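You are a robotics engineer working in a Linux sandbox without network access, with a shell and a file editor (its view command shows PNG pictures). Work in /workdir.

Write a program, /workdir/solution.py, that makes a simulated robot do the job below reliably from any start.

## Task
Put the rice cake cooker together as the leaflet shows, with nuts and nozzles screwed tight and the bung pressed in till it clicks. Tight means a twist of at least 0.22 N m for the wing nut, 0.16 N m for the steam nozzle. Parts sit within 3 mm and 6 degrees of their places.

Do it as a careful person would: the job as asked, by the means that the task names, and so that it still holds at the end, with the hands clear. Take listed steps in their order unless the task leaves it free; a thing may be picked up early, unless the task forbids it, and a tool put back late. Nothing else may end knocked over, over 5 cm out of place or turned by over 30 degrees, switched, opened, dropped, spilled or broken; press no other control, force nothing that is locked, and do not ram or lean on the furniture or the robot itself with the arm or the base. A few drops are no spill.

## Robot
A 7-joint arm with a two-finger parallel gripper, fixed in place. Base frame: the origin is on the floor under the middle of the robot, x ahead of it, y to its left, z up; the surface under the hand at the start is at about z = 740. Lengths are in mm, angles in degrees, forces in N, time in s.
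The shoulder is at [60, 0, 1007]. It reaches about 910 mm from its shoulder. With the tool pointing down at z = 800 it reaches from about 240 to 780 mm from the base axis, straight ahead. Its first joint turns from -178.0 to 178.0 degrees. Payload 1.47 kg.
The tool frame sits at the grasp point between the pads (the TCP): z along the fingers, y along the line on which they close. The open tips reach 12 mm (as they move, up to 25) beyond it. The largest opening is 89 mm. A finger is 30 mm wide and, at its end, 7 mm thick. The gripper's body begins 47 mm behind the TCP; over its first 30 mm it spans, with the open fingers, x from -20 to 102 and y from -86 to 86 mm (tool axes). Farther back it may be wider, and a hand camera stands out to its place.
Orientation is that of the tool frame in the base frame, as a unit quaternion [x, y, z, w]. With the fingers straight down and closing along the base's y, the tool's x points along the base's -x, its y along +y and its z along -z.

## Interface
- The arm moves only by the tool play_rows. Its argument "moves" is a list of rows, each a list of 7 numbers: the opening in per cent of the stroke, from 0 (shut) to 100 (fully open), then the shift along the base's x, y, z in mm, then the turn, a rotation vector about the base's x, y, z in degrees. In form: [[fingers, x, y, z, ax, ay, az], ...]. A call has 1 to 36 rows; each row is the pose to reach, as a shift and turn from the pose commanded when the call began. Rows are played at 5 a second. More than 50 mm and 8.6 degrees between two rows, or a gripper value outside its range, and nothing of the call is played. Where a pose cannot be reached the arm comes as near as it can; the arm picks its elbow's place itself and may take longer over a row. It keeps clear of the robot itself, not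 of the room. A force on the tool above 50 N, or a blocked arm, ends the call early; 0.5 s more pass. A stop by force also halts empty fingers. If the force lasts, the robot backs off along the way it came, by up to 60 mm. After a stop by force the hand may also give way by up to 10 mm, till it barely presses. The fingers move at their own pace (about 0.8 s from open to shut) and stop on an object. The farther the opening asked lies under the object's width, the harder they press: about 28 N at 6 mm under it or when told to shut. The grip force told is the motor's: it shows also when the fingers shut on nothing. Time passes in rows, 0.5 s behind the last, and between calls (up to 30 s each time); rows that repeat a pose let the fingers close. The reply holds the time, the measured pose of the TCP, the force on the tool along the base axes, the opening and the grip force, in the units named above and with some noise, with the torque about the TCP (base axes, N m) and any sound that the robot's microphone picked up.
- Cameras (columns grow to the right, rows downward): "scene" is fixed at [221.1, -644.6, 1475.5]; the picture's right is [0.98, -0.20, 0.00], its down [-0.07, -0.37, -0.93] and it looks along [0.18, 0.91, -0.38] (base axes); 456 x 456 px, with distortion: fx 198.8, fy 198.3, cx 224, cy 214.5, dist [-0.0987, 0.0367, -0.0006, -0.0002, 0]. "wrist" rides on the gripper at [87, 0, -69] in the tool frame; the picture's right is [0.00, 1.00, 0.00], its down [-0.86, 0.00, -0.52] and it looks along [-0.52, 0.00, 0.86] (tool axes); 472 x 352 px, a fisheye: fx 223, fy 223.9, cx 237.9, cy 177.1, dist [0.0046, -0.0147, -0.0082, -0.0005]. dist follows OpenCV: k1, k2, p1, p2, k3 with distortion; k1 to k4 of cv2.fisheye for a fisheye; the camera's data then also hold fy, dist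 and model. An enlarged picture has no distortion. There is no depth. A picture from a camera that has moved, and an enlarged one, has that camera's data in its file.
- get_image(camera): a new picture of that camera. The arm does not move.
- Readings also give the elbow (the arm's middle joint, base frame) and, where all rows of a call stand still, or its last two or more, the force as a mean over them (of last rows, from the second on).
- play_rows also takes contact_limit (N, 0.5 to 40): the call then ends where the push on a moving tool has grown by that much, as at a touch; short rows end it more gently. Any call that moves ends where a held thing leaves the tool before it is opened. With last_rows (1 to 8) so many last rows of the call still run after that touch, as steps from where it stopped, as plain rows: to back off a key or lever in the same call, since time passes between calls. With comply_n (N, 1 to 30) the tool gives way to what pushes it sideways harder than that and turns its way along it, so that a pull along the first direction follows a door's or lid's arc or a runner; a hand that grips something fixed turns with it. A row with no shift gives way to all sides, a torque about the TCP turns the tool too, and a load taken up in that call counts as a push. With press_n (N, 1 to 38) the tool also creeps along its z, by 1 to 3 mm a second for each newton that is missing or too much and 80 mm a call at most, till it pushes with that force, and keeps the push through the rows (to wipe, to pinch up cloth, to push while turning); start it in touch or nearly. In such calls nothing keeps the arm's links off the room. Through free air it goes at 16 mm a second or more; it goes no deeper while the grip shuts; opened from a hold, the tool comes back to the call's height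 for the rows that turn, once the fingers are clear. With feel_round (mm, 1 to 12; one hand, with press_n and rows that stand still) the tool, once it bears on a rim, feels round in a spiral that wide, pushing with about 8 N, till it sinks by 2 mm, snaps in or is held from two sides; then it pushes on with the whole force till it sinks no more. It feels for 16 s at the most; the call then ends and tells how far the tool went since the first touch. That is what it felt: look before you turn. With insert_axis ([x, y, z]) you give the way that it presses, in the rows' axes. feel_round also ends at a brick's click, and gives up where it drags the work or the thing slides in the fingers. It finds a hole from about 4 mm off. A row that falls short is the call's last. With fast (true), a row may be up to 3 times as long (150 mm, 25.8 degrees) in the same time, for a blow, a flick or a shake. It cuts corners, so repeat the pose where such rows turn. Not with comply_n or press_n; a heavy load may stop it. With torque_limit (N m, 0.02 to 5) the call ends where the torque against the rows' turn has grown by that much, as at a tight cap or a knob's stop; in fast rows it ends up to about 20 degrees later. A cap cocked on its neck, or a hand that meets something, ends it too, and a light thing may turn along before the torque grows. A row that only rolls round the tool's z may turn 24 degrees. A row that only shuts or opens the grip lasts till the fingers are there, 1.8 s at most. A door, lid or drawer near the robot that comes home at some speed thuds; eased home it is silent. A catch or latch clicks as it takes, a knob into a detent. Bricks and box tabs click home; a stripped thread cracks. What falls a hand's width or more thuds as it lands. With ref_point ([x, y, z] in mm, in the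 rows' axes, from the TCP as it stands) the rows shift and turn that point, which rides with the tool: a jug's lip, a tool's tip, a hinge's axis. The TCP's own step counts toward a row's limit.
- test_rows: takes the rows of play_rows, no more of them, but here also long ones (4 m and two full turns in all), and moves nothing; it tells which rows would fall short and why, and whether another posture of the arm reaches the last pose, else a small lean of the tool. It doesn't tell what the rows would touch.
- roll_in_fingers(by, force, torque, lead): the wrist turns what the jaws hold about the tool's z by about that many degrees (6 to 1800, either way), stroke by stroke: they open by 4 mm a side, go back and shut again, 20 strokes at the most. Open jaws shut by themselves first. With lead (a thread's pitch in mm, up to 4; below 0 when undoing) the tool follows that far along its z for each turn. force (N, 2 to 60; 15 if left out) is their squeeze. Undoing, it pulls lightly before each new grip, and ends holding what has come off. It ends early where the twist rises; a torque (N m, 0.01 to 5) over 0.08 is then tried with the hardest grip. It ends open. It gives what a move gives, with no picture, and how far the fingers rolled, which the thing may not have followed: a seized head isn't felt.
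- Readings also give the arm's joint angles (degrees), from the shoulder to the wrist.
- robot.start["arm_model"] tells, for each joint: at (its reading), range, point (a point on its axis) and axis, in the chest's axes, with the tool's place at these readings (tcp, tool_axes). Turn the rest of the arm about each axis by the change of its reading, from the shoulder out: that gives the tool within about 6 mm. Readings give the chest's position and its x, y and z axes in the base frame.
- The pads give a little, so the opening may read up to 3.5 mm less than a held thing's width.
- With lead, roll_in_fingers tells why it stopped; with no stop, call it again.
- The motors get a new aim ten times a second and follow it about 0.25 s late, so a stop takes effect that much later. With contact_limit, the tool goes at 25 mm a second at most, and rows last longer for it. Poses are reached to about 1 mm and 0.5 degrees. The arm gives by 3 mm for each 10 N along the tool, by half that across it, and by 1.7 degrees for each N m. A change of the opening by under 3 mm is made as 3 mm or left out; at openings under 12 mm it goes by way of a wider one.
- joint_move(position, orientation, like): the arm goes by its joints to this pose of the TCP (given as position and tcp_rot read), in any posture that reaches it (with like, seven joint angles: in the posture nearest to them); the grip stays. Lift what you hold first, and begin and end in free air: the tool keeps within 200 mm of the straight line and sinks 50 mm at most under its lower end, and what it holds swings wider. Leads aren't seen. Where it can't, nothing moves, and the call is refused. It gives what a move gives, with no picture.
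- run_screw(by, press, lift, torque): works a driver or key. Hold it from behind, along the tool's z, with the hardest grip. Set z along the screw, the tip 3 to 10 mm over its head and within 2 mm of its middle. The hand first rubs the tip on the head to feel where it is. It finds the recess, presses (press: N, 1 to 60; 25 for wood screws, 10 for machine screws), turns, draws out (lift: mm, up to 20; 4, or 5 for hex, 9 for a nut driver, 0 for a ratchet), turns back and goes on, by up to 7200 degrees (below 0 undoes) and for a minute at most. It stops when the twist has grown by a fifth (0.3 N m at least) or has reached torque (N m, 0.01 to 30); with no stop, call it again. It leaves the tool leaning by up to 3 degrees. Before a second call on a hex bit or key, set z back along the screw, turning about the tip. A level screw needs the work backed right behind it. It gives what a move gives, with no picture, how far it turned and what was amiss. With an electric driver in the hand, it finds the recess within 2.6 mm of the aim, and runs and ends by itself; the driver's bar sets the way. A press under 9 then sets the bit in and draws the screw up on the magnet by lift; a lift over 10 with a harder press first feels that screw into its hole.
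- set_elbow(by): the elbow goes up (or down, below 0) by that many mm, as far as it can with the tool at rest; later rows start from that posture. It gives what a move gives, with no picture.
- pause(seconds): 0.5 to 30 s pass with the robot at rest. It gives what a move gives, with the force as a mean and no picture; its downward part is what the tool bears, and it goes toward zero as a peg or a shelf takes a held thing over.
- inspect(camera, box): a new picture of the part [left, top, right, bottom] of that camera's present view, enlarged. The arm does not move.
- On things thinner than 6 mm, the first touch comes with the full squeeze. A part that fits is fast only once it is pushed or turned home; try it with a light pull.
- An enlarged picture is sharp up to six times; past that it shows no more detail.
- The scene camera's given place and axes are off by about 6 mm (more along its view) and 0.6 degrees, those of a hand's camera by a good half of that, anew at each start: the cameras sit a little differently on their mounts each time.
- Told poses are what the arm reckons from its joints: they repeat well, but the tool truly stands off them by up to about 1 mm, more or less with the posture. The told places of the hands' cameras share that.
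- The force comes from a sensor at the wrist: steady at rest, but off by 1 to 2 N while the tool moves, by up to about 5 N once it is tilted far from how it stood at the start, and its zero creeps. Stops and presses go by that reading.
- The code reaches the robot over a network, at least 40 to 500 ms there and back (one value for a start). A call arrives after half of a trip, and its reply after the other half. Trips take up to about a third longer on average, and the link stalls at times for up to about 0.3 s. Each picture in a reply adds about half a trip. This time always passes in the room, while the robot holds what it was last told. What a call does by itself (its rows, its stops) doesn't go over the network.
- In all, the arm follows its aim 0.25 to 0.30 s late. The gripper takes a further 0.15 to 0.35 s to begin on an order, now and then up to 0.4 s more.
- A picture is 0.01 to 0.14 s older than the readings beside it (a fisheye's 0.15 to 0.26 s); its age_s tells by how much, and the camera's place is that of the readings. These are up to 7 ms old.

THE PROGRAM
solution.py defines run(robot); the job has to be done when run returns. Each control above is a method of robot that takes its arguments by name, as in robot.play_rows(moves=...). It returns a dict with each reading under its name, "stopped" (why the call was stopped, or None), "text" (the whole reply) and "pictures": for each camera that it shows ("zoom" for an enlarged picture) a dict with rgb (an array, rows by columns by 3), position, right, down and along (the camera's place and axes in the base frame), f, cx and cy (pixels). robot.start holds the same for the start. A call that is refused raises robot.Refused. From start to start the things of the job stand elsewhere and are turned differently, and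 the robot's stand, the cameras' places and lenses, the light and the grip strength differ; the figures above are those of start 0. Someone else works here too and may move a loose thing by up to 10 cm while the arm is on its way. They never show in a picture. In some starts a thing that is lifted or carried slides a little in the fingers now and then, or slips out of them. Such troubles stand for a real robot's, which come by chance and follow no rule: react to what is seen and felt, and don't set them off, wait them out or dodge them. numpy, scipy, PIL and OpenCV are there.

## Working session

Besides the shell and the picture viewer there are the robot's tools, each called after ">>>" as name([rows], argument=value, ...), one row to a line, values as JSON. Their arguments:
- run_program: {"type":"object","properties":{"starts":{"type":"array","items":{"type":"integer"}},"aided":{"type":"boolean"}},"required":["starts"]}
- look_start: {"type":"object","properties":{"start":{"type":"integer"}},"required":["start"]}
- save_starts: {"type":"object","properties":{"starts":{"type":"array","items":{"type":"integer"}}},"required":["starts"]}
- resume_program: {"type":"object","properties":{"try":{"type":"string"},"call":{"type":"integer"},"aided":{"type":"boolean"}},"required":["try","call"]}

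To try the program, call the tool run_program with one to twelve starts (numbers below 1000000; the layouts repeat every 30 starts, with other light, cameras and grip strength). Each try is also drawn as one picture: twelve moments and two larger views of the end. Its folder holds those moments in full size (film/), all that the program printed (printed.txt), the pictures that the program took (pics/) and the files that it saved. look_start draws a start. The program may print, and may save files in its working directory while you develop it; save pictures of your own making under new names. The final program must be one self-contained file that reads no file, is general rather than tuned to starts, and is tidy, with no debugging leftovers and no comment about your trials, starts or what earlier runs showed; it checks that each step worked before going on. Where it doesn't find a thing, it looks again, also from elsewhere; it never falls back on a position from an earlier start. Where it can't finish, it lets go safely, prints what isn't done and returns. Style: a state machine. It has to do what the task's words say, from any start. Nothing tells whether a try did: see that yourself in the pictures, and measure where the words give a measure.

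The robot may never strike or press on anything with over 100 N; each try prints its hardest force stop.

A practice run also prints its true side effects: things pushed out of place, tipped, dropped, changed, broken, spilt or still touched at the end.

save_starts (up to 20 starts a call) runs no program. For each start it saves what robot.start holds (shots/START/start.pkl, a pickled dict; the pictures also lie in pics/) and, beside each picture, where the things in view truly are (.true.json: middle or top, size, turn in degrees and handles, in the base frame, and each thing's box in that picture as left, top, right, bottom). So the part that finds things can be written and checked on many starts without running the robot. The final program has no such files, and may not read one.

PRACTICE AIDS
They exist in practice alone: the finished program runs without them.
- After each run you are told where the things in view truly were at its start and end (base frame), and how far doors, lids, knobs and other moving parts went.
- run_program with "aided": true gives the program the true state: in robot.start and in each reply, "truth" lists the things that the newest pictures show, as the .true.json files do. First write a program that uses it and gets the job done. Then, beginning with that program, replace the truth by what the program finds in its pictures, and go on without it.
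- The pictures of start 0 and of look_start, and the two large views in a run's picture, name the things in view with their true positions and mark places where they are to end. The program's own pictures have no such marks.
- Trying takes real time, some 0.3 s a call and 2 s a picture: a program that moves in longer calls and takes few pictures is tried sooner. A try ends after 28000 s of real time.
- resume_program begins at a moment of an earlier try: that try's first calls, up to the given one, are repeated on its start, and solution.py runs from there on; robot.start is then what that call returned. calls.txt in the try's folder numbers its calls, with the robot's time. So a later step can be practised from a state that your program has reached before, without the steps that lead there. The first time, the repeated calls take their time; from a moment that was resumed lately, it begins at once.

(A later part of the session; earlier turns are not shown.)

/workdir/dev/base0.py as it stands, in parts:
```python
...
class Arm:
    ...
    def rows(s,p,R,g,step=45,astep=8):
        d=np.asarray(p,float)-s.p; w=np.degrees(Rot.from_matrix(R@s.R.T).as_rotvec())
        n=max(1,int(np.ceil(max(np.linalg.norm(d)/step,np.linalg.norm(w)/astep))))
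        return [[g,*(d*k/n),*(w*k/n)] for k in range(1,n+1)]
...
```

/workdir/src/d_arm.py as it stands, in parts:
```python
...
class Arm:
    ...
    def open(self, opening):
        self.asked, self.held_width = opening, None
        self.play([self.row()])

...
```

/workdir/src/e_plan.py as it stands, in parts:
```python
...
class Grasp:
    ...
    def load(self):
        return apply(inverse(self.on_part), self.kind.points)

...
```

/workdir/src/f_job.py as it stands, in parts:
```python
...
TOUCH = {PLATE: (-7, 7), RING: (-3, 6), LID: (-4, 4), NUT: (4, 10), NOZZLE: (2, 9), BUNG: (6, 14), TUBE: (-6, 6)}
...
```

View /workdir/tmp/a.png

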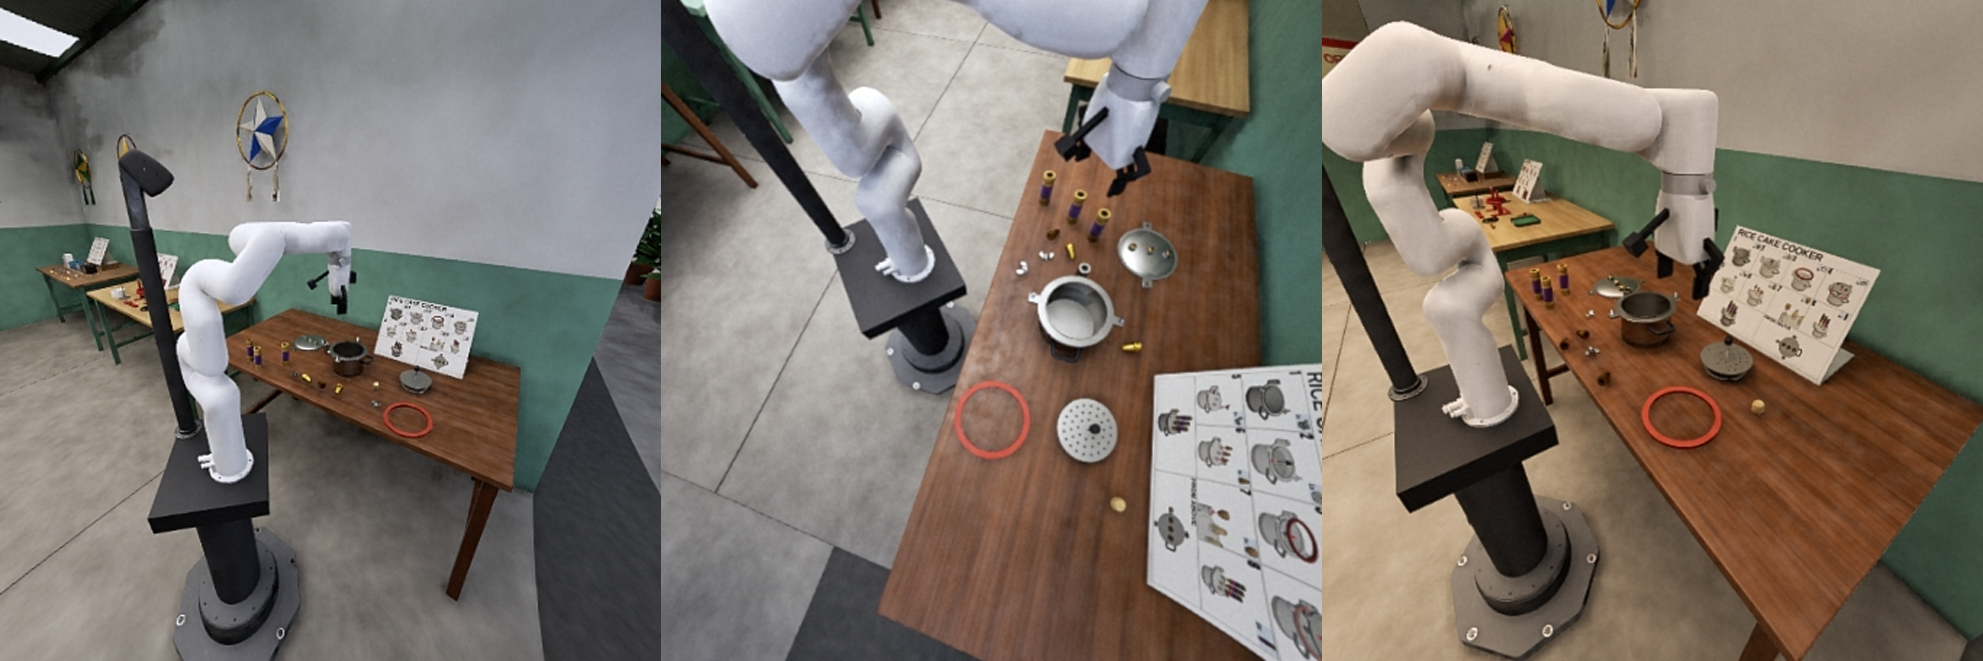

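```bash
cd /workdir; sed -n '/== .* choose/,$p' runs/032_start3/log.txt | sed 's/ q\[.*\]  *$//; s/the push on the tool grew by/push/' | cut -c1-235
```

```text
== #30 t45.1 choose seat None 
== #30 t45.1 pick seat splash plate splash plate tilt 0 at [671.0, 297.0, 786.0] r679 lean 0 seat
  #31 t57.5 play 1 [49.5, 0.0, 0.0, 0.0, 0.0, 0.0, 0.0]  p[397.7, 376.2, 1032.3] w44.5 F[0.06, 0.08, -0.38] M-0.01
  #32 t61.2 join    p[671.1, 296.5, 917.6] w44.5 F[-0.1, 0.1, -0.2] M0.0
    FIT #34 splash platex1 1pic spr0 share 0.92 hits 128 moved [0.3, -0.1, 0.0] [0.0, 0.0, 0.1] before err[0.0, 1.0, 0.0] yaw tilt 0/0 after err[0.3, 0.9, 0.0] yaw tilt 0/0
  #35 t63.8 play 3 [49.5, 0.4, 0.1, -54.6, -0.2, -0.2, -0.0]  p[671.5, 296.7, 863.8] w44.5 F[-0.2, 0.2, 0.3] M0.0
    FIT #37 splash platex1 1pic spr0 share 0.87 hits 117 moved [0.2, 0.2, 0.0] [0.0, 0.0, 0.1] before err[0.3, 0.9, 0.0] yaw tilt 0/0 after err[0.4, 1.1, 0.0] yaw tilt 0/0
  #38 t65.9 play 1 [49.5, -0.1, 0.4, -0.5, -0.1, 0.3, 0.0]  p[671.5, 298.1, 863.0] w44.5 F[-0.1, 0.3, -0.1] M0.01
  #39 t66.7 play 1 [49.5, -0.1, -1.0, 0.4, 0.3, -0.3, 0.0]  p[671.3, 296.4, 863.6] w44.5 F[0.1, 0.0, -0.5] M-0.01
  #40 t67.5 play 1 [49.5, 0.1, 0.7, -0.2, -0.1, 0.2, 0.0]  p[671.6, 297.4, 863.8] w44.5 F[-0.1, 0.0, -0.3] M0.01
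  #41 t68.3 play 1 [49.5, -0.2, -0.3, -0.4, -0.1, -0.2, 0.0]  p[670.8, 296.7, 863.1] w44.5 F[-0.1, 0.1, -0.3] M0.0
  #42 t70.3 play 7 [49.5, 0.6, 0.4, -25.1, -0.1, 0.2, 0.0] {'contact_limit': 4} p[671.7, 297.1, 837.4] w44.5 F[-0.1, 0.2, -0.1] M-0.01
  #43 t71.9 play 2 [0.0, 0.0, 0.0, 0.0, 0.0, 0.0, 0.0]  p[671.9, 297.2, 837.9] w19.6 F[-0.26, 0.25, -0.14] M-0.01
  #44 t72.9 play 2 [0.0, -0.5, -0.1, 25.5, -0.1, -0.0, 0.0]  p[671.4, 297.3, 863.3] w19.6 F[0.1, 0.0, -2.0] M0.01
  #45 t74.2 play 3 [0.0, 0.0, -0.2, 55.1, 0.4, -0.1, 0.0]  p[671.4, 297.5, 918.5] w19.6 F[-0.2, -0.1, -1.3] M0.01
== #45 t74.2 carry seat splash plate 
  #46 t75.7 join    p[672.0, 296.5, 989.4] w19.6 F[0.1, 0.3, -1.9] M0.0
  #47 t77.5 join    p[462.3, 390.5, 1001.8] w19.6 F[0.4, 0.6, -1.8] M-0.01
    FIT #49 splash platex1 1pic spr4 share 0.83 hits 90 moved [-0.1, -0.2, 0.7] [0.0, 0.1, -0.3] before err[0.1, 0.7, -0.2] yaw tilt 0/0 after err[0.1, 0.5, 0.5] yaw tilt 0/0
== #49 t77.5 insert seat splash plate 
  #50 t79.9 play 2 [0.0, -0.3, -0.3, -40.6, -0.2, -0.2, -0.1]  p[461.7, 390.1, 961.5] w19.6 F[0.0, 0.1, -1.2] M0.01
  #51 t80.7 play 1 [0.0, 0.6, 0.3, -0.5, 0.0, 0.3, -0.0]  p[462.4, 389.8, 960.4] w19.6 F[-0.3, 0.2, -2.0] M0.0
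  #52 t81.5 play 1 [0.0, -0.1, 0.6, 0.6, 0.0, 0.3, 0.1]  p[462.4, 390.6, 960.8] w19.6 F[0.0, 0.2, -2.1] M0.0
  #53 t82.3 play 1 [0.0, -0.1, -0.2, 0.2, 0.0, -0.4, 0.1]  p[462.3, 391.0, 961.9] w19.6 F[-0.4, 0.2, -1.8] M-0.01
  #54 t90.1 play 36 [0.0, -0.0, -0.6, -125.9, 0.1, 0.1, -0.0] {'contact_limit': 3} p[462.6, 391.1, 842.8] w19.6 F[0.2, -0.2, -0.1] M-0.02 q[43, 25, 2, 105, -1, 50, 1] stopped in row 36: the force on the tool changed by as much as was a
== #54 t90.1 release seat splash plate 
  #55 t91.5 play 1 [49.5, 0.0, 0.0, 0.0, 0.0, 0.0, 0.0]  p[462.2, 390.6, 842.8] w43.6 F[-0.09, 0.29, -0.21] M-0.01
  #56 t92.8 play 3 [49.5, 0.0, 0.0, 60.0, 0.0, 0.0, 0.0]  p[461.8, 389.6, 902.9] w43.9 F[0.0, 0.0, -0.2] M0.01
== #56 t92.8 seated seat splash plate 
== #56 t92.8 check seat splash plate 
  #57 t94.2 play 1 [22.5, 0.0, 0.0, 0.0, 0.0, 0.0, 0.0]  p[462.0, 389.8, 902.8] w20.0 F[-0.09, 0.26, -0.29] M0.0
  #58 t96.2 join    p[454.3, 422.1, 972.8] w20.0 F[-0.1, 0.4, -0.5] M0.0
  #61 t100.5 join    p[493.1, 381.6, 972.7] w20.0 F[0.0, 0.4, -0.2] M0.0
    FIT #63 drumx2 2pic spr0 share 0.64 hits 332 moved [-0.1, -0.1, 0.0] [0.0, 0.0, 0.2] before err[-0.9, 0.8, 0.0] yaw0.0 tilt 0/0 after err[-1.0, 0.6, 0.0] yaw0.2 tilt 0/0
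== #63 t100.5 choose seat splash plate 
== #63 t100.5 pick seat sealing ring sealing ring tilt 0 at [566.0, 150.0, 744.0] r528 lean 0 seat
  #64 t103.6 play 1 [33.8, 0.0, 0.0, 0.0, 0.0, 0.0, 0.0]  p[493.2, 381.7, 972.8] w29.6 F[-0.09, 0.26, -0.31] M-0.01
  #65 t105.7 join    p[588.2, 75.9, 835.5] w30.0 F[0.0, 0.4, -0.3] M-0.01
    FIT #67 sealing ringx1 1pic spr0 share 0.58 hits 91 moved [-0.1, -1.5, 0.0] [0.0, 0.0, -2.5] before err[0.0, 2.0, 0.0] yaw tilt 0/0 after err[-0.1, 0.5, 0.0] yaw tilt 0/0
  #68 t108.2 play 3 [33.8, -3.7, -2.6, -55.0, -0.1, -0.0, -2.6]  p[584.4, 73.3, 780.2] w29.6 F[-0.1, 0.1, -0.1] M0.0
    FIT #70 sealing ringx1 1pic spr0 share 0.52 hits 69 moved [0.1, -0.2, 0.0] [0.0, 0.0, -1.1] before err[-0.1, 0.5, 0.0] yaw tilt 0/0 after err[-0.0, 0.3, 0.0] yaw tilt 0/0
  #71 t110.5 play 1 [33.8, -1.0, -0.6, 0.3, -0.1, -0.1, -1.3]  p[583.0, 72.6, 780.6] w29.6 F[0.1, 0.2, -0.6] M0.0
  #72 t111.3 play 1 [33.8, 0.2, 0.1, -0.1, 0.3, 0.2, 0.2]  p[583.0, 72.7, 780.6] w30.0 F[0.0, 0.3, -0.4] M0.01
  #73 t112.1 play 1 [33.8, 0.2, 0.0, -0.1, -0.3, 0.2, 0.1]  p[584.2, 72.5, 780.4] w30.0 F[-0.1, 0.3, -0.5] M0.0
  #74 t112.9 play 1 [33.8, -1.0, 0.2, 0.1, 0.3, -0.4, 0.1]  p[582.9, 73.1, 780.9] w30.0 F[0.0, 0.4, -0.5] M-0.01
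  #75 t114.3 play 4 [33.8, 0.3, -0.4, -14.6, -0.3, 0.2, 0.1] {'contact_limit': 4} p[583.1, 72.0, 766.3] w29.6 F[0.1, 0.2, -0.1] M0.01
  #76 t115.9 play 2 [0.0, 0.0, 0.0, 0.0, 0.0, 0.0, 0.0]  p[583.0, 72.4, 766.1] w13.3 F[0.01, 0.37, -0.17] M-0.02
  #77 t116.9 play 1 [0.0, 0.2, 0.3, 14.4, 0.1, 0.1, -0.3]  p[582.9, 72.6, 780.9] w13.3 F[0.0, 0.3, -0.9] M-0.01
  #78 t118.1 play 3 [0.0, 0.3, 0.1, 54.6, 0.2, 0.0, 0.2]  p[583.2, 72.8, 834.7] w13.3 F[-0.1, 0.0, -1.3] M0.0
== #78 t118.1 carry seat sealing ring 
  #79 t119.1 join    p[583.2, 72.5, 904.2] w13.3 F[0.2, 0.5, -1.2] M0.01
  #80 t120.5 join    p[516.3, 335.2, 929.7] w12.7 F[-0.1, -0.1, -1.3] M0.01
    FIT #82 sealing ringx1 1pic spr4 share 0.27 hits 32 moved [0.2, -2.0, -4.0] [2.4, 0.9, 0.5] before err[0.4, 1.9, 7.2] yaw tilt 0/3 after err[0.7, -0.1, 3.3] yaw tilt 2/3
== #82 t120.5 insert seat sealing ring 
  #83 t122.8 play 2 [0.0, 0.3, 0.3, -40.6, -0.0, 0.1, 0.1]  p[516.2, 335.3, 890.2] w12.7 F[-0.1, 0.2, -0.6] M0.01
  #84 t123.6 play 1 [0.0, -0.0, -0.6, -0.9, -0.1, 0.2, 0.1]  p[516.9, 333.9, 888.3] w12.7 F[0.1, 0.3, -1.1] M0.01
  #85 t124.4 play 1 [0.0, -0.7, 0.8, 1.0, -0.0, -0.3, -0.4]  p[515.8, 335.4, 889.3] w12.7 F[-0.3, 0.2, -1.1] M0.01
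  #86 t125.2 play 1 [0.0, 0.4, -0.7, 0.0, 0.1, -0.2, 0.1]  p[515.8, 334.6, 889.7] w12.7 F[0.1, 0.2, -1.2] M0.0
  #87 t128.6 play 14 [0.0, 0.4, 0.1, -26.4, 0.1, 0.3, 0.1] {'contact_limit': 3} p[516.9, 334.7, 869.6] w12.3 F[-0.1, -0.1, 0.4] M0.01 q[36, 24, 0, 102, 0, 54, -8] stopped in row 14: the force on the tool changed by as much as was asked
== #87 t128.6 release seat sealing ring 
  #88 t130.0 play 1 [33.8, 0.0, 0.0, 0.0, 0.0, 0.0, 0.0]  p[516.9, 334.7, 869.6] w29.6 F[-0.15, 0.08, -0.24] M0.01
  #89 t131.3 play 3 [33.8, 0.0, 0.0, 60.0, 0.0, 0.0, 0.0]  p[516.3, 334.6, 930.1] w29.6 F[0.0, 0.1, -0.5] M0.0
== #89 t131.3 seated seat sealing ring 
== #89 t131.3 check seat sealing ring 
  #90 t132.5 play 1 [22.5, 0.0, 0.0, 0.0, 0.0, 0.0, 0.0]  p[516.5, 334.3, 930.1] w19.6 F[0.15, 0.14, -0.49] M0.0
  #91 t134.3 join    p[454.1, 421.2, 973.0] w19.6 F[-0.2, 0.3, -0.5] M0.01
  #94 t138.6 join    p[492.8, 381.4, 973.0] w19.6 F[0.0, 0.3, -0.4] M0.0
    FIT #96 drumx3 2pic spr0 share 0.62 hits 367 moved [0.3, -0.1, 0.0] [0.0, 0.0, -0.1] before err[-1.0, 0.6, 0.0] yaw0.2 tilt 0/0 after err[-0.7, 0.6, 0.0] yaw0.1 tilt 0/0
== #96 t138.6 choose seat sealing ring 
== #96 t138.6 pick seat lid lid tilt 0 at [323.0, 654.0, 755.0] r705 lean 0 seat
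  #97 t141.2 play 1 [45.0, 0.0, 0.0, 0.0, 0.0, 0.0, 0.0]  p[492.8, 381.4, 973.0] w39.6 F[0.0, 0.31, -0.43] M0.0
  #98 t143.2 join    p[322.7, 654.0, 856.3] w39.6 F[0.0, 0.4, -0.7] M0.02
    FIT #100 lidx1 1pic spr0 share 0.81 hits 231 moved [0.5, -0.0, 0.0] [0.0, 0.0, 0.0] before err[-1.0, 1.0, 0.0] yaw0.0 tilt 0/0 after err[-0.5, 1.0, 0.0] yaw0.0 tilt 0/0
  #101 t145.9 play 3 [45.0, 0.3, -0.0, -55.1, -0.1, -0.2, 0.1]  p[323.7, 654.4, 801.9] w39.6 F[0.2, 0.2, -1.0] M0.02
    FIT #103 lidx1 1pic spr0 share 0.71 hits 196 moved [0.4, 0.2, 0.0] [0.0, 0.0, -0.0] before err[-0.5, 1.0, 0.0] yaw0.0 tilt 0/0 after err[-0.1, 1.2, 0.0] yaw0.0 tilt 0/0
  #104 t148.0 play 1 [45.0, 0.2, -0.3, -0.2, 0.2, 0.1, 0.1]  p[323.7, 654.5, 802.1] w39.6 F[0.2, 0.2, -0.6] M0.02
  #105 t148.8 play 1 [45.0, 0.2, -0.3, -0.1, 0.2, 0.3, 0.1]  p[323.6, 653.3, 801.2] w39.6 F[0.1, 0.2, -0.6] M0.0
  #106 t149.7 play 1 [45.0, 0.3, 0.9, 0.8, -0.4, -0.3, -0.4]  p[323.5, 654.2, 801.7] w39.6 F[0.2, 0.2, -0.7] M0.0
  #107 t150.4 play 1 [45.0, 0.4, -0.0, 0.3, 0.2, 0.3, 0.1]  p[324.5, 654.6, 803.1] w39.6 F[-0.1, 0.4, -0.6] M0.01
  #108 t152.4 play 7 [45.0, -0.6, -0.4, -26.2, 0.2, -0.3, 0.1] {'contact_limit': 4} p[324.1, 653.9, 776.6] w39.6 F[-0.1, 0.3, -0.5] M0.01
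  #109 t154.1 play 2 [0.0, 0.0, 0.0, 0.0, 0.0, 0.0, 0.0]  p[323.9, 654.1, 776.8] w22.0 F[0.29, 0.08, 0.06] M-0.09
  #110 t155.1 play 2 [0.0, -0.0, 0.1, 25.2, -0.2, 0.3, -0.4]  p[323.2, 653.7, 801.1] w22.0 F[0.1, 0.2, -4.6] M0.0
  #111 t156.4 play 3 [0.0, 0.7, 0.5, 55.9, -0.2, -0.3, 0.1]  p[324.0, 653.9, 856.8] w22.0 F[-0.1, 0.3, -4.4] M0.0
== #111 t156.4 carry seat lid 
  #112 t158.2 join    p[317.1, 635.0, 926.0] w22.0 F[0.0, 0.2, -4.5] M0.01
  #113 t161.4 join    p[462.5, 391.2, 941.4] w22.0 F[0.1, 0.3, -4.8] M0.0
    FIT #115 lidx1 1pic spr4 share 0.86 hits 206 moved [-0.8, -0.6, 0.4] [-0.3, -0.1, -0.5] before err[0.5, 1.2, 0.5] yaw1.0 tilt 0/0 after err[-0.3, 0.5, 0.8] yaw0.4 tilt 0/0
== #115 t161.4 insert seat lid 
  #116 t163.8 play 2 [0.0, 0.8, -0.4, -41.8, 0.4, 0.2, 0.6]  p[463.4, 389.9, 899.2] w22.0 F[0.1, 0.4, -3.6] M0.0
  #117 t164.7 play 1 [0.0, -0.2, 0.7, 0.1, 0.1, -0.1, 0.0]  p[463.4, 390.6, 899.7] w22.0 F[-0.1, -0.2, -4.4] M0.0
  #118 t165.5 play 1 [0.0, -0.2, -0.0, -0.4, -0.3, -0.2, 0.0]  p[463.3, 390.7, 899.3] w22.0 F[0.1, 0.2, -4.5] M0.01
  #119 t166.3 play 1 [0.0, -0.1, -0.1, -0.0, 0.3, 0.3, 0.0]  p[463.2, 391.1, 898.7] w22.0 F[-0.1, 0.3, -4.5] M0.01
  #120 t168.9 play 10 [0.0, 0.0, -0.5, -18.4, -0.3, -0.2, 0.0] {'contact_limit': 3} p[463.1, 390.7, 884.8] w22.0 F[0.1, -0.1, -2.8] M0.01 q[42, 22, 3, 102, -1, 56, -85] stopped in row 10: the force on the tool changed by as much as was
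== #120 t168.9 release seat lid 
  #121 t170.2 play 1 [45.0, 0.0, 0.0, 0.0, 0.0, 0.0, 0.0]  p[463.2, 390.8, 885.0] w40.4 F[-0.02, 0.0, -1.07] M0.0
  #122 t171.4 play 3 [45.0, 0.0, 0.0, 60.0, 0.0, 0.0, 0.0]  p[463.0, 389.7, 944.5] w40.4 F[-0.1, 0.1, -0.6] M0.0
== #122 t171.4 seated seat lid 
== #122 t171.4 check seat lid 
  #123 t172.8 play 1 [22.5, 0.0, 0.0, 0.0, 0.0, 0.0, 0.0]  p[462.9, 389.7, 944.5] w20.4 F[-0.03, 0.15, -0.53] M0.0
  #124 t174.2 join    p[454.4, 421.6, 972.9] w20.4 F[-0.3, 0.1, -0.2] M0.0
  #127 t178.5 join    p[493.2, 381.5, 973.0] w20.4 F[0.1, 0.3, -0.3] M0.0
    FIT #129 drumx4 2pic spr0 share 0.69 hits 437 moved [0.3, 0.4, 0.0] [0.0, 0.0, 0.2] before err[-0.7, 0.6, 0.0] yaw0.1 tilt 0/0 after err[-0.4, 1.0, 0.0] yaw0.3 tilt 0/0
== #129 t178.5 choose seat lid 
== #129 t178.5 pick seat wing nut wing nut tilt 90 at [262.0, 423.0, 748.0] r469 lean 18 to [293.0, 639.0, 740.0]
```

```bash
cd /workdir; cat > tmp/n1.py <<'E'
import pickle,sys,numpy as np
from scipy.spatial.transform import Rotation as R
for run in sys.argv[1:]:
    L=pickle.load(open(f'runs/{run}/log.pkl','rb'))['log'];cmd=None;A=[];B=[];J=[];PA=[];last=None;rows=[]
    for n,(name,kw,r) in enumerate(L):
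        if isinstance(r,str) or 'position' not in r: continue
        p=np.array(r['position']);Q=R.from_quat(r['tcp_rot'])
        if name=='joint_move':
            cmd=np.array(kw['position']);cq=R.from_quat(kw['orientation']);J.append(np.r_[p-cmd,(Q*cq.inv()).as_rotvec(degrees=True)])
        elif name=='pause': PA.append(p-last)
        elif name=='play_rows' and cmd is not None:
            m=np.array(kw['moves'][-1])
            if r['stopped']: cmd=None
            elif np.abs(m[1:]).max()>0:
                cmd=cmd+m[1:4];cq=R.from_rotvec(m[4:],degrees=True)*cq
                A.append(np.r_[p-cmd,(Q*cq.inv()).as_rotvec(degrees=True)]);B.append(np.r_[p-last-m[1:4],(Q*(R.from_rotvec(m[4:],degrees=True)*lq).inv()).as_rotvec(degrees=True)])
                rows.append((n+1,np.round(m[1:4],1),np.round(A[-1],2)))
        last=p;lq=Q
    rms=lambda a:np.round(np.sqrt((np.array(a)**2).mean(0)),2)
    print(run,len(A),'vs cumulative',rms(A),'vs measured',rms(B),'joint',rms(J),'pause',rms(PA))
for x in rows[:22]: print(*x)
E
python3 tmp/n1.py 032_start1 032_start4 032_start7 032_start3
```

```text
032_start1 43 vs cumulative [0.38 0.39 0.47 0.14 0.16 0.15] vs measured [0.5  0.51 0.49 0.19 0.19 0.2 ] joint [0.54 0.62 0.32 0.13 0.13 0.15] pause [0.35 0.35 0.22]
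032_start4 38 vs cumulative [0.31 0.34 0.43 0.11 0.13 0.13] vs measured [0.4  0.37 0.56 0.1  0.19 0.2 ] joint [0.65 0.68 0.38 0.13 0.13 0.15] pause [0.44 0.34 0.18]
032_start7 36 vs cumulative [0.34 0.3  0.34 0.16 0.12 0.18] vs measured [0.33 0.45 0.42 0.16 0.15 0.24] joint [0.47 0.62 0.32 0.1  0.17 0.13] pause [0.26 0.3  0.23]
032_start3 36 vs cumulative [0.29 0.38 0.39 0.15 0.16 0.16] vs measured [0.35 0.46 0.5  0.21 0.23 0.16] joint [0.39 0.58 0.46 0.13 0.12 0.1 ] pause [0.25 0.23 0.34]
35 [  0.4   0.1 -54.6] [ 0.15 -0.37  0.01  0.25 -0.06  0.12]
38 [-0.1  0.4 -0.5] [ 0.21  0.67 -0.29 -0.03  0.11  0.07]
39 [-0.1 -1.   0.4] [ 0.07  0.01 -0.09  0.03 -0.11  0.02]
40 [ 0.1  0.7 -0.2] [ 0.23  0.35  0.31  0.09  0.14 -0.03]
41 [-0.2 -0.3 -0.4] [-0.41 -0.01  0.01  0.14 -0.09 -0.07]
42 [  0.6   0.4 -25.1] [-0.16  0.03 -0.57  0.19 -0.31 -0.12]
44 [-0.5 -0.1 25.5] [ 0.    0.38 -0.17 -0.14  0.09 -0.17]
45 [ 0.  -0.2 55.1] [-0.04  0.82 -0.07 -0.03  0.11 -0.22]
50 [ -0.3  -0.3 -40.6] [-0.19  0.03  0.17  0.15 -0.06  0.07]
51 [ 0.6  0.3 -0.5] [-0.07 -0.59 -0.41  0.13 -0.32 -0.02]
52 [-0.1  0.6  0.6] [ 0.05 -0.42 -0.59  0.11  0.04 -0.12]
53 [-0.1 -0.2  0.2] [ 0.06  0.16  0.33  0.04 -0.11 -0.1 ]
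68 [ -3.7  -2.6 -55. ] [ 0.09  0.24 -0.3   0.21  0.14  0.2 ]
71 [-1.  -0.6  0.3] [-0.28  0.12 -0.2  -0.11 -0.02  0.01]
72 [ 0.2  0.1 -0.1] [-0.45  0.09 -0.1   0.14 -0.22 -0.07]
73 [ 0.2  0.  -0.1] [ 0.57 -0.14 -0.2  -0.14  0.21 -0.15]
74 [-1.   0.2  0.1] [ 0.3   0.24  0.2   0.12  0.01 -0.23]
75 [  0.3  -0.4 -14.6] [ 0.23 -0.49  0.16  0.36 -0.08  0.15]
77 [ 0.2  0.3 14.4] [-0.15 -0.22  0.36 -0.21 -0.14 -0.16]
78 [ 0.3  0.1 54.6] [-0.12 -0.14 -0.44  0.01 -0.12  0.12]
83 [  0.3   0.3 -40.6] [-0.24  0.34  0.43  0.13 -0.32 -0.18]
84 [-0.  -0.6 -0.9] [ 0.49 -0.44 -0.61  0.15 -0.06  0.2 ]
```

```bash
cd /workdir; cat > tmp/lg.sh <<'E'
#!/bin/bash
# lg.sh run from to : compact log
awk -v a=$2 -v b=$3 '{ if (match($0,/#[0-9]+/)) n=substr($0,RSTART+1,RLENGTH-1)+0; if (n>=a && n<=b) print }' /workdir/runs/$1/log.txt | sed -E 's/ q\[[^]]*\]//; s/stopped in row ([0-9]+): the force on the tool changed by as much as was asked/TOUCH r\1/; s/\.0([],])/\1/g; s/-0([],])/0\1/g; s/, /,/g; s/.contact_limit.: /cl/; s/ +/ /g' | cut -c1-${4:-230}
E
chmod +x tmp/lg.sh; for s in 1 4 7; do echo "### $s"; tmp/lg.sh 032_start$s 30 999 | grep -E "FIT|TROUBLE|TOUCH|stopped|== .* (pick|survey)" | sed 's/before.*after/->/' | cut -c1-200 | head -48; done
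```

```text
### 1
 FIT #37 drumx1 5pic spr0 share 0.95 hits 1249 moved [-0.1,1.3,0] [0,0,1.6] -> err[-0.8,0.5,0] yaw0.6 tilt 0/0 mount [-1.37,1.62,-2.92,0.16,-0.07,-0.43]
 FIT #37 drumx1 5pic spr0 share 0.69 hits 907 moved [0,0,0] [0,0,0] -> err[-0.8,0.5,0] yaw0.7 tilt 0/0 mount [-1.48,0.93,-2.88,0.05,-0.04,-0.37]
== #37 t53.2 pick seat splash plate splash plate tilt 0 at [593,-189,786] r566 lean 0 seat
 FIT #41 splash platex1 1pic spr0 share 0.91 hits 129 moved [1.6,-1.6,0] [0,0,0.3] -> err[-0.4,-0.6,0] yaw tilt 0/0
 FIT #44 splash platex1 1pic spr0 share 0.79 hits 106 moved [0.1,-0.4,0] [0,0,1.4] -> err[-0.4,-1,0] yaw tilt 0/0
 FIT #56 splash platex1 1pic spr4 share 0.87 hits 94 moved [-1.9,0,1.7] [0,2.7,-0.1] -> err[-0.3,-0.7,0.2] yaw tilt 3/3
 #61 t98.9 play 36 [0,0.4,-0.7,-124.5,0.2,-0.2,-0.4] {cl3} p[505.9,43.3,907.3] w19.6 F[1.1,0.1,-1.8] M0.02 TOUCH r18; the commanded pose now lies on the row's line,as far along as the tool got {'stopp
 #67 t111.1 play 36 [0,-0.1,-0.4,-124.7,0,0.1,0.1] {cl3} p[508,43,845.4] w19.6 F[0,0,-1.4] M0.0 TOUCH r35; the commanded pose now lies on the row's line,as far along as the tool got {'stopped in row 3
 FIT #76 drumx2 2pic spr0 share 0.73 hits 393 moved [0,-0.1,0] [0,0,0] -> err[-0.8,0.4,0] yaw0.6 tilt 0/0
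== #76 t121.3 pick seat sealing ring sealing ring tilt 0 at [401,-258,744] r428 lean 0 seat
 FIT #80 sealing ringx1 1pic spr0 share 0.62 hits 96 moved [-2.2,1.4,0] [0,0,-1] -> err[-1.2,0.4,0] yaw tilt 0/0
 FIT #83 sealing ringx1 1pic spr0 share 0.61 hits 81 moved [0.4,-0.2,0] [0,0,0] -> err[-0.8,0.1,0] yaw tilt 0/0
 FIT #95 sealing ringx1 1pic spr4 share 0.67 hits 77 moved [0.3,-0.7,0.1] [1,1,-0.1] -> err[-0.2,-0.3,-0.4] yaw tilt 1/0
 #100 t151.1 play 13 [0,0,-0.3,-25.6,-0.1,0.1,-0.1] {cl3} p[513.5,-34.3,868.7] w13.1 F[-0.5,0.1,0.8] M0.0 TOUCH r13; the commanded pose now lies on the row's line,as far along as the tool got {'stoppe
 FIT #109 drumx3 2pic spr0 share 0.58 hits 354 moved [-0.2,-0.5,0] [0,0,0] -> err[-1,0,0] yaw0.6 tilt 0/0
== #109 t160.9 pick seat lid lid tilt 0 at [587,363,755] r640 lean 0 seat
 FIT #113 lidx1 1pic spr0 share 0.71 hits 203 moved [0.9,0.5,0] [0,0,0.7] -> err[-1.1,-0.5,0] yaw-0.3 tilt 0/0
 FIT #116 lidx1 1pic spr0 share 0.57 hits 159 moved [0.4,0.1,0] [0,0,0] -> err[-0.7,-0.4,0] yaw-0.3 tilt 0/0
 #124 t180.1 play 3 [0,0.2,0.4,54.7,-0.1,-0.2,-0.1] p[588.6,363.6,857] w0.0 F[-0.4,-0.3,0.1] M0.01 stopped in row 3: the held thing left the tool; the commanded pose is now the measured one {'stopped 
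!! TROUBLE pick the part slipped out of the fingers
== #126 t182.5 survey seat lid 
 FIT #159 drumx3 5pic spr0 share 0.95 hits 1378 moved [-0.1,0.3,0] [0,0,-0.1] -> err[-1.1,0.3,0] yaw0.5 tilt 0/0
 FIT #159 drumx3 5pic spr0 share 0.53 hits 770 moved [-0.1,0,0] [0,0,-0.1] -> err[-1.2,0.3,0] yaw0.4 tilt 0/0
== #159 t230.1 pick seat lid lid tilt 0 at [587,363,755] r640 lean 0 seat
 FIT #163 lidx1 1pic spr0 share 0.76 hits 215 moved [2.3,0.2,0] [0,0,-0.5] -> err[-0.7,0.2,0] yaw0.5 tilt 0/0
 FIT #166 lidx1 1pic spr0 share 0.58 hits 160 moved [0.4,-0.2,0] [0,0,-0.1] -> err[-0.3,0,0] yaw0.4 tilt 0/0
 FIT #177 lidx1 1pic spr4 share 0.52 hits 124 moved [-0.2,0.2,-0.5] [-0.4,0.2,-1.1] -> err[-0.4,0.8,1.3] yaw-4.5 tilt 1/0
 #182 t267.7 play 10 [0,-0.4,0.6,-18.9,0,-0.1,0] {cl3} p[505.8,42.3,898] w21.7 F[-0.4,-0.3,-2.7] M0.01 TOUCH r4; the commanded pose now lies on the row's line,as far along as the tool got {'stopped in
 #188 t273.2 play 10 [0,0.1,0.4,-18.6,0.1,-0.2,0.2] {cl3} p[506.9,42.3,897.9] w21.7 F[-0.2,-0.4,-3] M0.01 TOUCH r4; the commanded pose now lies on the row's line,as far along as the tool got {'stopped
 #194 t278.9 play 10 [0,0.2,0.2,-19.4,0,0.5,0] {cl3} p[505.3,43.6,897.8] w21.7 F[-0.4,-0.3,-2.6] M0.01 TOUCH r4; the commanded pose now lies on the row's line,as far along as the tool got {'stopped in
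 #200 t284.5 play 10 [0,0.1,-0.3,-18.9,-0.1,0.1,0] {cl3} p[505.2,43.8,898] w21.7 F[-1,-0.3,-1.3] M0.01 TOUCH r4; the commanded pose now lies on the row's line,as far along as the tool got {'stopped in
 #206 t291.7 play 10 [0,0.5,-0.3,-18.1,-0.1,0.1,0.2] {cl3} p[504.6,43.3,897.9] w21.7 F[-0.2,-0.3,-2.3] M0.01 TOUCH r4; the commanded pose now lies on the row's line,as far along as the tool got {'stop
 #212 t297.3 play 10 [0,-1,-0.4,-18.9,0,-0.3,0.3] {cl3} p[506.4,42.2,898] w21.7 F[0.2,-0.2,-1.6] M0.0 TOUCH r4; the commanded pose now lies on the row's line,as far along as the tool got {'stopped in 
 #218 t302.9 play 10 [0,-0.8,-0.2,-18.8,-0.1,0,-0.2] {cl3} p[506.8,42.3,897.8] w21.7 F[-0.5,-0.3,-2.8] M0.0 TOUCH r4; the commanded pose now lies on the row's line,as far along as the tool got {'stopp
 #224 t308.5 play 10 [0,0.4,-0.2,-18.8,-0.1,-0.2,-0.2] {cl3} p[508,42.5,897.9] w21.7 F[-0.4,-0.2,-2.4] M0.01 TOUCH r4; the commanded pose now lies on the row's line,as far along as the tool got {'stop
 #230 t314.2 play 10 [0,0.3,0.1,-18.8,0,-0.3,-0.3] {cl3} p[507,43.7,897.9] w21.7 F[-0.6,-0.3,-2.6] M0.0 TOUCH r4; the commanded pose now lies on the row's line,as far along as the tool got {'stopped i
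 #236 t319.8 play 10 [0,0.3,0.7,-18.7,0,0.3,0.3] {cl3} p[506.1,43.8,897.8] w21.7 F[-0.5,-0.2,-3.1] M0.01 TOUCH r4; the commanded pose now lies on the row's line,as far along as the tool got {'stopped 
 #242 t325.3 play 10 [0,0.2,0.4,-18.5,0,0.1,-0.2] {cl3} p[504.9,44.4,897.8] w21.7 F[-0.2,-0.5,-2.1] M0.01 TOUCH r4; the commanded pose now lies on the row's line,as far along as the tool got {'stopped
 #248 t330.9 play 10 [0,-0.4,-0.5,-19.8,0,-0.1,0.3] {cl3} p[504.3,43.9,897.8] w21.7 F[-0.5,-0.4,-2.4] M0.0 TOUCH r4; the commanded pose now lies on the row's line,as far along as the tool got {'stoppe
 #254 t336.4 play 10 [0,-0.7,0.4,-19,0,-0.1,-0.2] {cl3} p[504.7,42.4,897.8] w21.7 F[-0.5,-0.3,-3] M0.01 TOUCH r4; the commanded pose now lies on the row's line,as far along as the tool got {'stopped i
 #260 t342.3 play 10 [0,-0.8,-0.8,-19.3,0.4,-0.1,-0.2] {cl3} p[504.4,41.5,898] w21.7 F[-0.7,-0.2,-3.1] M0.01 TOUCH r4; the commanded pose now lies on the row's line,as far along as the tool got {'stop
 #266 t348.0 play 10 [0,0.1,-0.8,-19.8,0.1,0,0.3] {cl3} p[505.4,40.7,898] w21.7 F[-0.4,-0.3,-2.7] M0.02 TOUCH r4; the commanded pose now lies on the row's line,as far along as the tool got {'stopped i
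 #272 t353.6 play 10 [0,0,-0.1,-19.3,0.1,0,-0.2] {cl3} p[506.5,41.4,898] w21.7 F[-0.3,-0.3,-2.6] M0.01 TOUCH r4; the commanded pose now lies on the row's line,as far along as the tool got {'stopped in
 #278 t359.2 play 10 [0,0.9,-0.3,-18.4,0.1,0,-0.2] {cl3} p[507.3,41.6,897.8] w21.7 F[-0.4,-0.5,-2.5] M0.0 TOUCH r4; the commanded pose now lies on the row's line,as far along as the tool got {'stopped
!! TROUBLE insert the lid does not go onto its seat
### 4
 FIT #34 drumx1 5pic spr0 share 0.94 hits 1294 moved [-3.6,-0.3,0] [0,0,-0.5] -> err[-0.4,-0.2,0] yaw0.5 tilt 0/0 mount [-2.73,4.54,-0.88,-0.06,0.14,0.07]
 FIT #34 drumx1 5pic spr0 share 0.77 hits 1051 moved [0,0,0] [0,0,0] -> err[-0.4,-0.2,0] yaw0.5 tilt 0/0 mount [-2.41,4.28,-0.88,-0.1,0.08,0.07]
== #34 t50.8 pick seat splash plate splash plate tilt 0 at [548,-78,786] r494 lean 0 seat
 FIT #38 splash platex1 1pic spr0 share 0.90 hits 126 moved [1,0,0] [0,0,-0.1] -> err[-1,0,0] yaw tilt 0/0
 FIT #41 splash platex1 1pic spr0 share 0.76 hits 102 moved [0.1,0,0] [0,0,-0.6] -> err[-0.9,0,0] yaw tilt 0/0
 FIT #53 splash platex1 1pic spr4 share 0.79 hits 85 moved [0,-0.3,1.3] [0.1,-0.3,-1.2] -> err[-1.1,-0.2,-0.2] yaw tilt 0/0
 #58 t101.9 play 36 [0,-0.2,0.7,-124.5,0,0,0] {cl3} p[466.6,123.5,842.2] w19.6 F[-0.4,0,0.5] M0.03 TOUCH r36; the commanded pose now lies on the row's line,as far along as the tool got {'stopped in ro
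 FIT #67 drumx2 2pic spr0 share 0.81 hits 405 moved [-0.2,-0.1,0] [0,0,-0.1] -> err[-0.6,-0.3,0] yaw0.4 tilt 0/0
== #67 t113.0 pick seat sealing ring sealing ring tilt 0 at [347,-210,744] r356 lean 0 seat
 FIT #71 sealing ringx1 1pic spr0 share 0.57 hits 90 moved [0.5,-0.6,0] [0,0,2.9] -> err[-0.5,0.4,0] yaw tilt 0/0
 FIT #74 sealing ringx1 1pic spr0 share 0.05 hits 6 moved [3.3,2.5,0] [0,0,-2.5] -> err[-63.3,-40.1,0] yaw tilt 0/0
!! TROUBLE pick the sealing ring is not where it was
== #76 t125.6 survey seat sealing ring 
 FIT #109 drumx2 5pic spr0 share 0.95 hits 1176 moved [0.1,-0.1,0] [0,0,0] -> err[-0.5,-0.4,0] yaw0.4 tilt 0/0
 FIT #109 drumx2 5pic spr0 share 0.74 hits 919 moved [0,0,0] [0,0,0] -> err[-0.5,-0.4,0] yaw0.5 tilt 0/0
== #109 t177.7 pick seat sealing ring sealing ring tilt 0 at [416,-168,744] r394 lean 0 seat
 FIT #113 sealing ringx1 1pic spr0 share 0.59 hits 91 moved [-2.3,-0.6,0] [0,0,2.4] -> err[-0.3,-0.6,0] yaw tilt 0/0
 FIT #116 sealing ringx1 1pic spr0 share 0.58 hits 76 moved [-0.2,0.3,0] [0,0,-8] -> err[-0.5,-0.3,0] yaw tilt 0/0
 FIT #128 sealing ringx1 1pic spr4 share 0.62 hits 72 moved [0.3,-0.5,-1.7] [0.4,0.6,-0.1] -> err[0,-0.8,-1.4] yaw tilt 1/0
 #133 t219.8 play 13 [0,-0.3,-0.3,-25.8,0.1,0,-0.2] {cl3} p[488.7,48.4,869] w15.2 F[0.2,-0.4,0.6] M0.0 TOUCH r13; the commanded pose now lies on the row's line,as far along as the tool got {'stopped i
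 FIT #142 drumx3 2pic spr0 share 0.63 hits 363 moved [0,0.1,0] [0,0,-0.1] -> err[-0.5,-0.3,0] yaw0.4 tilt 0/0
== #142 t230.4 pick seat lid lid tilt 0 at [530,501,755] r687 lean 0 seat
 FIT #146 lidx1 1pic spr0 share 0.75 hits 212 moved [-0.4,1.2,0] [0,0,-1] -> err[-0.4,0.2,0] yaw-0.0 tilt 0/0
 FIT #149 lidx1 1pic spr0 share 0.73 hits 203 moved [0,0,0] [0,0,0] -> err[-0.4,0.3,0] yaw-0.0 tilt 0/0
 FIT #160 lidx1 1pic spr4 share 0.88 hits 204 moved [0.7,0.4,-0.1] [0,0,-0.5] -> err[-0.1,0,1.2] yaw0.6 tilt 0/0
 #165 t261.2 play 10 [0,-0.5,-0.1,-18.7,0.1,0,0.3] {cl3} p[465.8,122,886] w21.6 F[-0.2,-0.2,-2.2] M0.01 TOUCH r10; the commanded pose now lies on the row's line,as far along as the tool got {'stopped 
 FIT #174 drumx4 2pic spr0 share 0.67 hits 425 moved [-0.2,-0.6,0] [0,0,0.2] -> err[-0.7,-0.9,0] yaw0.6 tilt 0/0
== #174 t272.2 pick seat wing nut wing nut tilt 90 at [347,-49,748] r291 lean 0 to [411,-114,748]
### 7
 FIT #33 drumx1 5pic spr0 share 0.94 hits 1216 moved [1.8,-1.3,0] [0,0,-0.2] -> err[-0.9,0.9,0] yaw-0.2 tilt 0/0 mount [-0.53,0.82,-1.69,0.4,0.12,-0.21]
 FIT #33 drumx1 5pic spr0 share 0.66 hits 848 moved [0,0.1,0] [0,0,0.1] -> err[-0.9,1.1,0] yaw-0.1 tilt 0/0 mount [-0.41,0.38,-1.83,0.33,0.08,-0.24]
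== #33 t48.4 pick seat splash plate splash plate tilt 0 at [236,-582,786] r608 lean 0 seat
 FIT #37 splash platex1 1pic spr0 share 0.82 hits 116 moved [-0.6,0,0] [0,0,0.6] -> err[-0.6,1,0] yaw tilt 0/0
 FIT #40 splash platex1 1pic spr0 share 0.73 hits 99 moved [-0.2,0.3,0] [0,0,0.7] -> err[-0.8,1.3,0] yaw tilt 0/0
 FIT #52 splash platex1 1pic spr4 share 0.75 hits 81 moved [-0.7,0,1.5] [0.3,-0.6,0.2] -> err[-1.5,1,0.6] yaw tilt 1/0
 #57 t96.1 play 36 [0,0.1,0,-125.1,0,0,0.4] {cl3} p[336.3,-348.8,842.8] w19.5 F[0.2,-0.1,-0.2] M0.01 TOUCH r36; the commanded pose now lies on the row's line,as far along as the tool got {'stopped in 
 FIT #66 drumx2 2pic spr0 share 0.60 hits 310 moved [-0.1,0,0] [0,0,0] -> err[-1,1.1,0] yaw-0.0 tilt 0/0
== #66 t106.1 pick seat sealing ring sealing ring tilt 0 at [65,-465,744] r465 lean 0 seat
 FIT #70 sealing ringx1 1pic spr0 share 0.50 hits 78 moved [1.4,2.6,0] [0,0,-0.3] -> err[0.4,2.6,0] yaw tilt 0/0
 FIT #73 sealing ringx1 1pic spr0 share 0.33 hits 44 moved [0.3,-0.4,0] [0,0,-0.1] -> err[0.7,2.2,0] yaw tilt 0/0
 FIT #85 sealing ringx1 1pic spr4 share 0.61 hits 70 moved [-0.9,-1.5,0.3] [0.8,-0.6,-0.2] -> err[-1.3,0.5,0.2] yaw tilt 1/0
 #90 t134.5 play 13 [0,0,0.2,-25.5,0.1,0,-0.2] {cl3} p[276,-397.2,868.8] w15.1 F[-0.3,0.4,0.6] M0.0 TOUCH r13; the commanded pose now lies on the row's line,as far along as the tool got {'stopped in r
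 FIT #99 drumx3 2pic spr0 share 0.64 hits 378 moved [-0.7,0.2,0] [0,0,-0.2] -> err[-1.7,1.3,0] yaw-0.2 tilt 0/0
== #99 t144.3 pick seat lid lid tilt 0 at [665,-276,755] r665 lean 0 seat
 FIT #103 lidx1 1pic spr0 share 0.68 hits 192 moved [-2.7,-2.5,0] [0,0,0.8] -> err[-0.7,0.5,0] yaw0.8 tilt 0/0
 FIT #106 lidx1 1pic spr0 share 0.52 hits 143 moved [-0.6,0.1,0] [0,0,0] -> err[-1.4,0.6,0] yaw0.8 tilt 0/0
 FIT #117 lidx1 1pic spr4 share 0.80 hits 188 moved [-0.5,-0.1,1.5] [0.1,-0.1,-0.2] -> err[-1.2,0.9,1.5] yaw0.6 tilt 0/0
 #122 t172.2 play 10 [0,0,-0.5,-19,0.4,0,-0.4] {cl3} p[337,-348.5,884.5] w22.1 F[0.1,0.1,-2.8] M-0.01 TOUCH r9; the commanded pose now lies on the row's line,as far along as the tool got {'stopped in 
 FIT #131 drumx4 2pic spr0 share 0.61 hits 389 moved [-0.2,-0.1,0] [0,0,-0.3] -> err[-1.9,1.1,0] yaw-0.5 tilt 0/0
== #131 t184.0 pick seat wing nut wing nut tilt 90 at [397,-156,748] r371 lean 18 to [549,-330,740]
```

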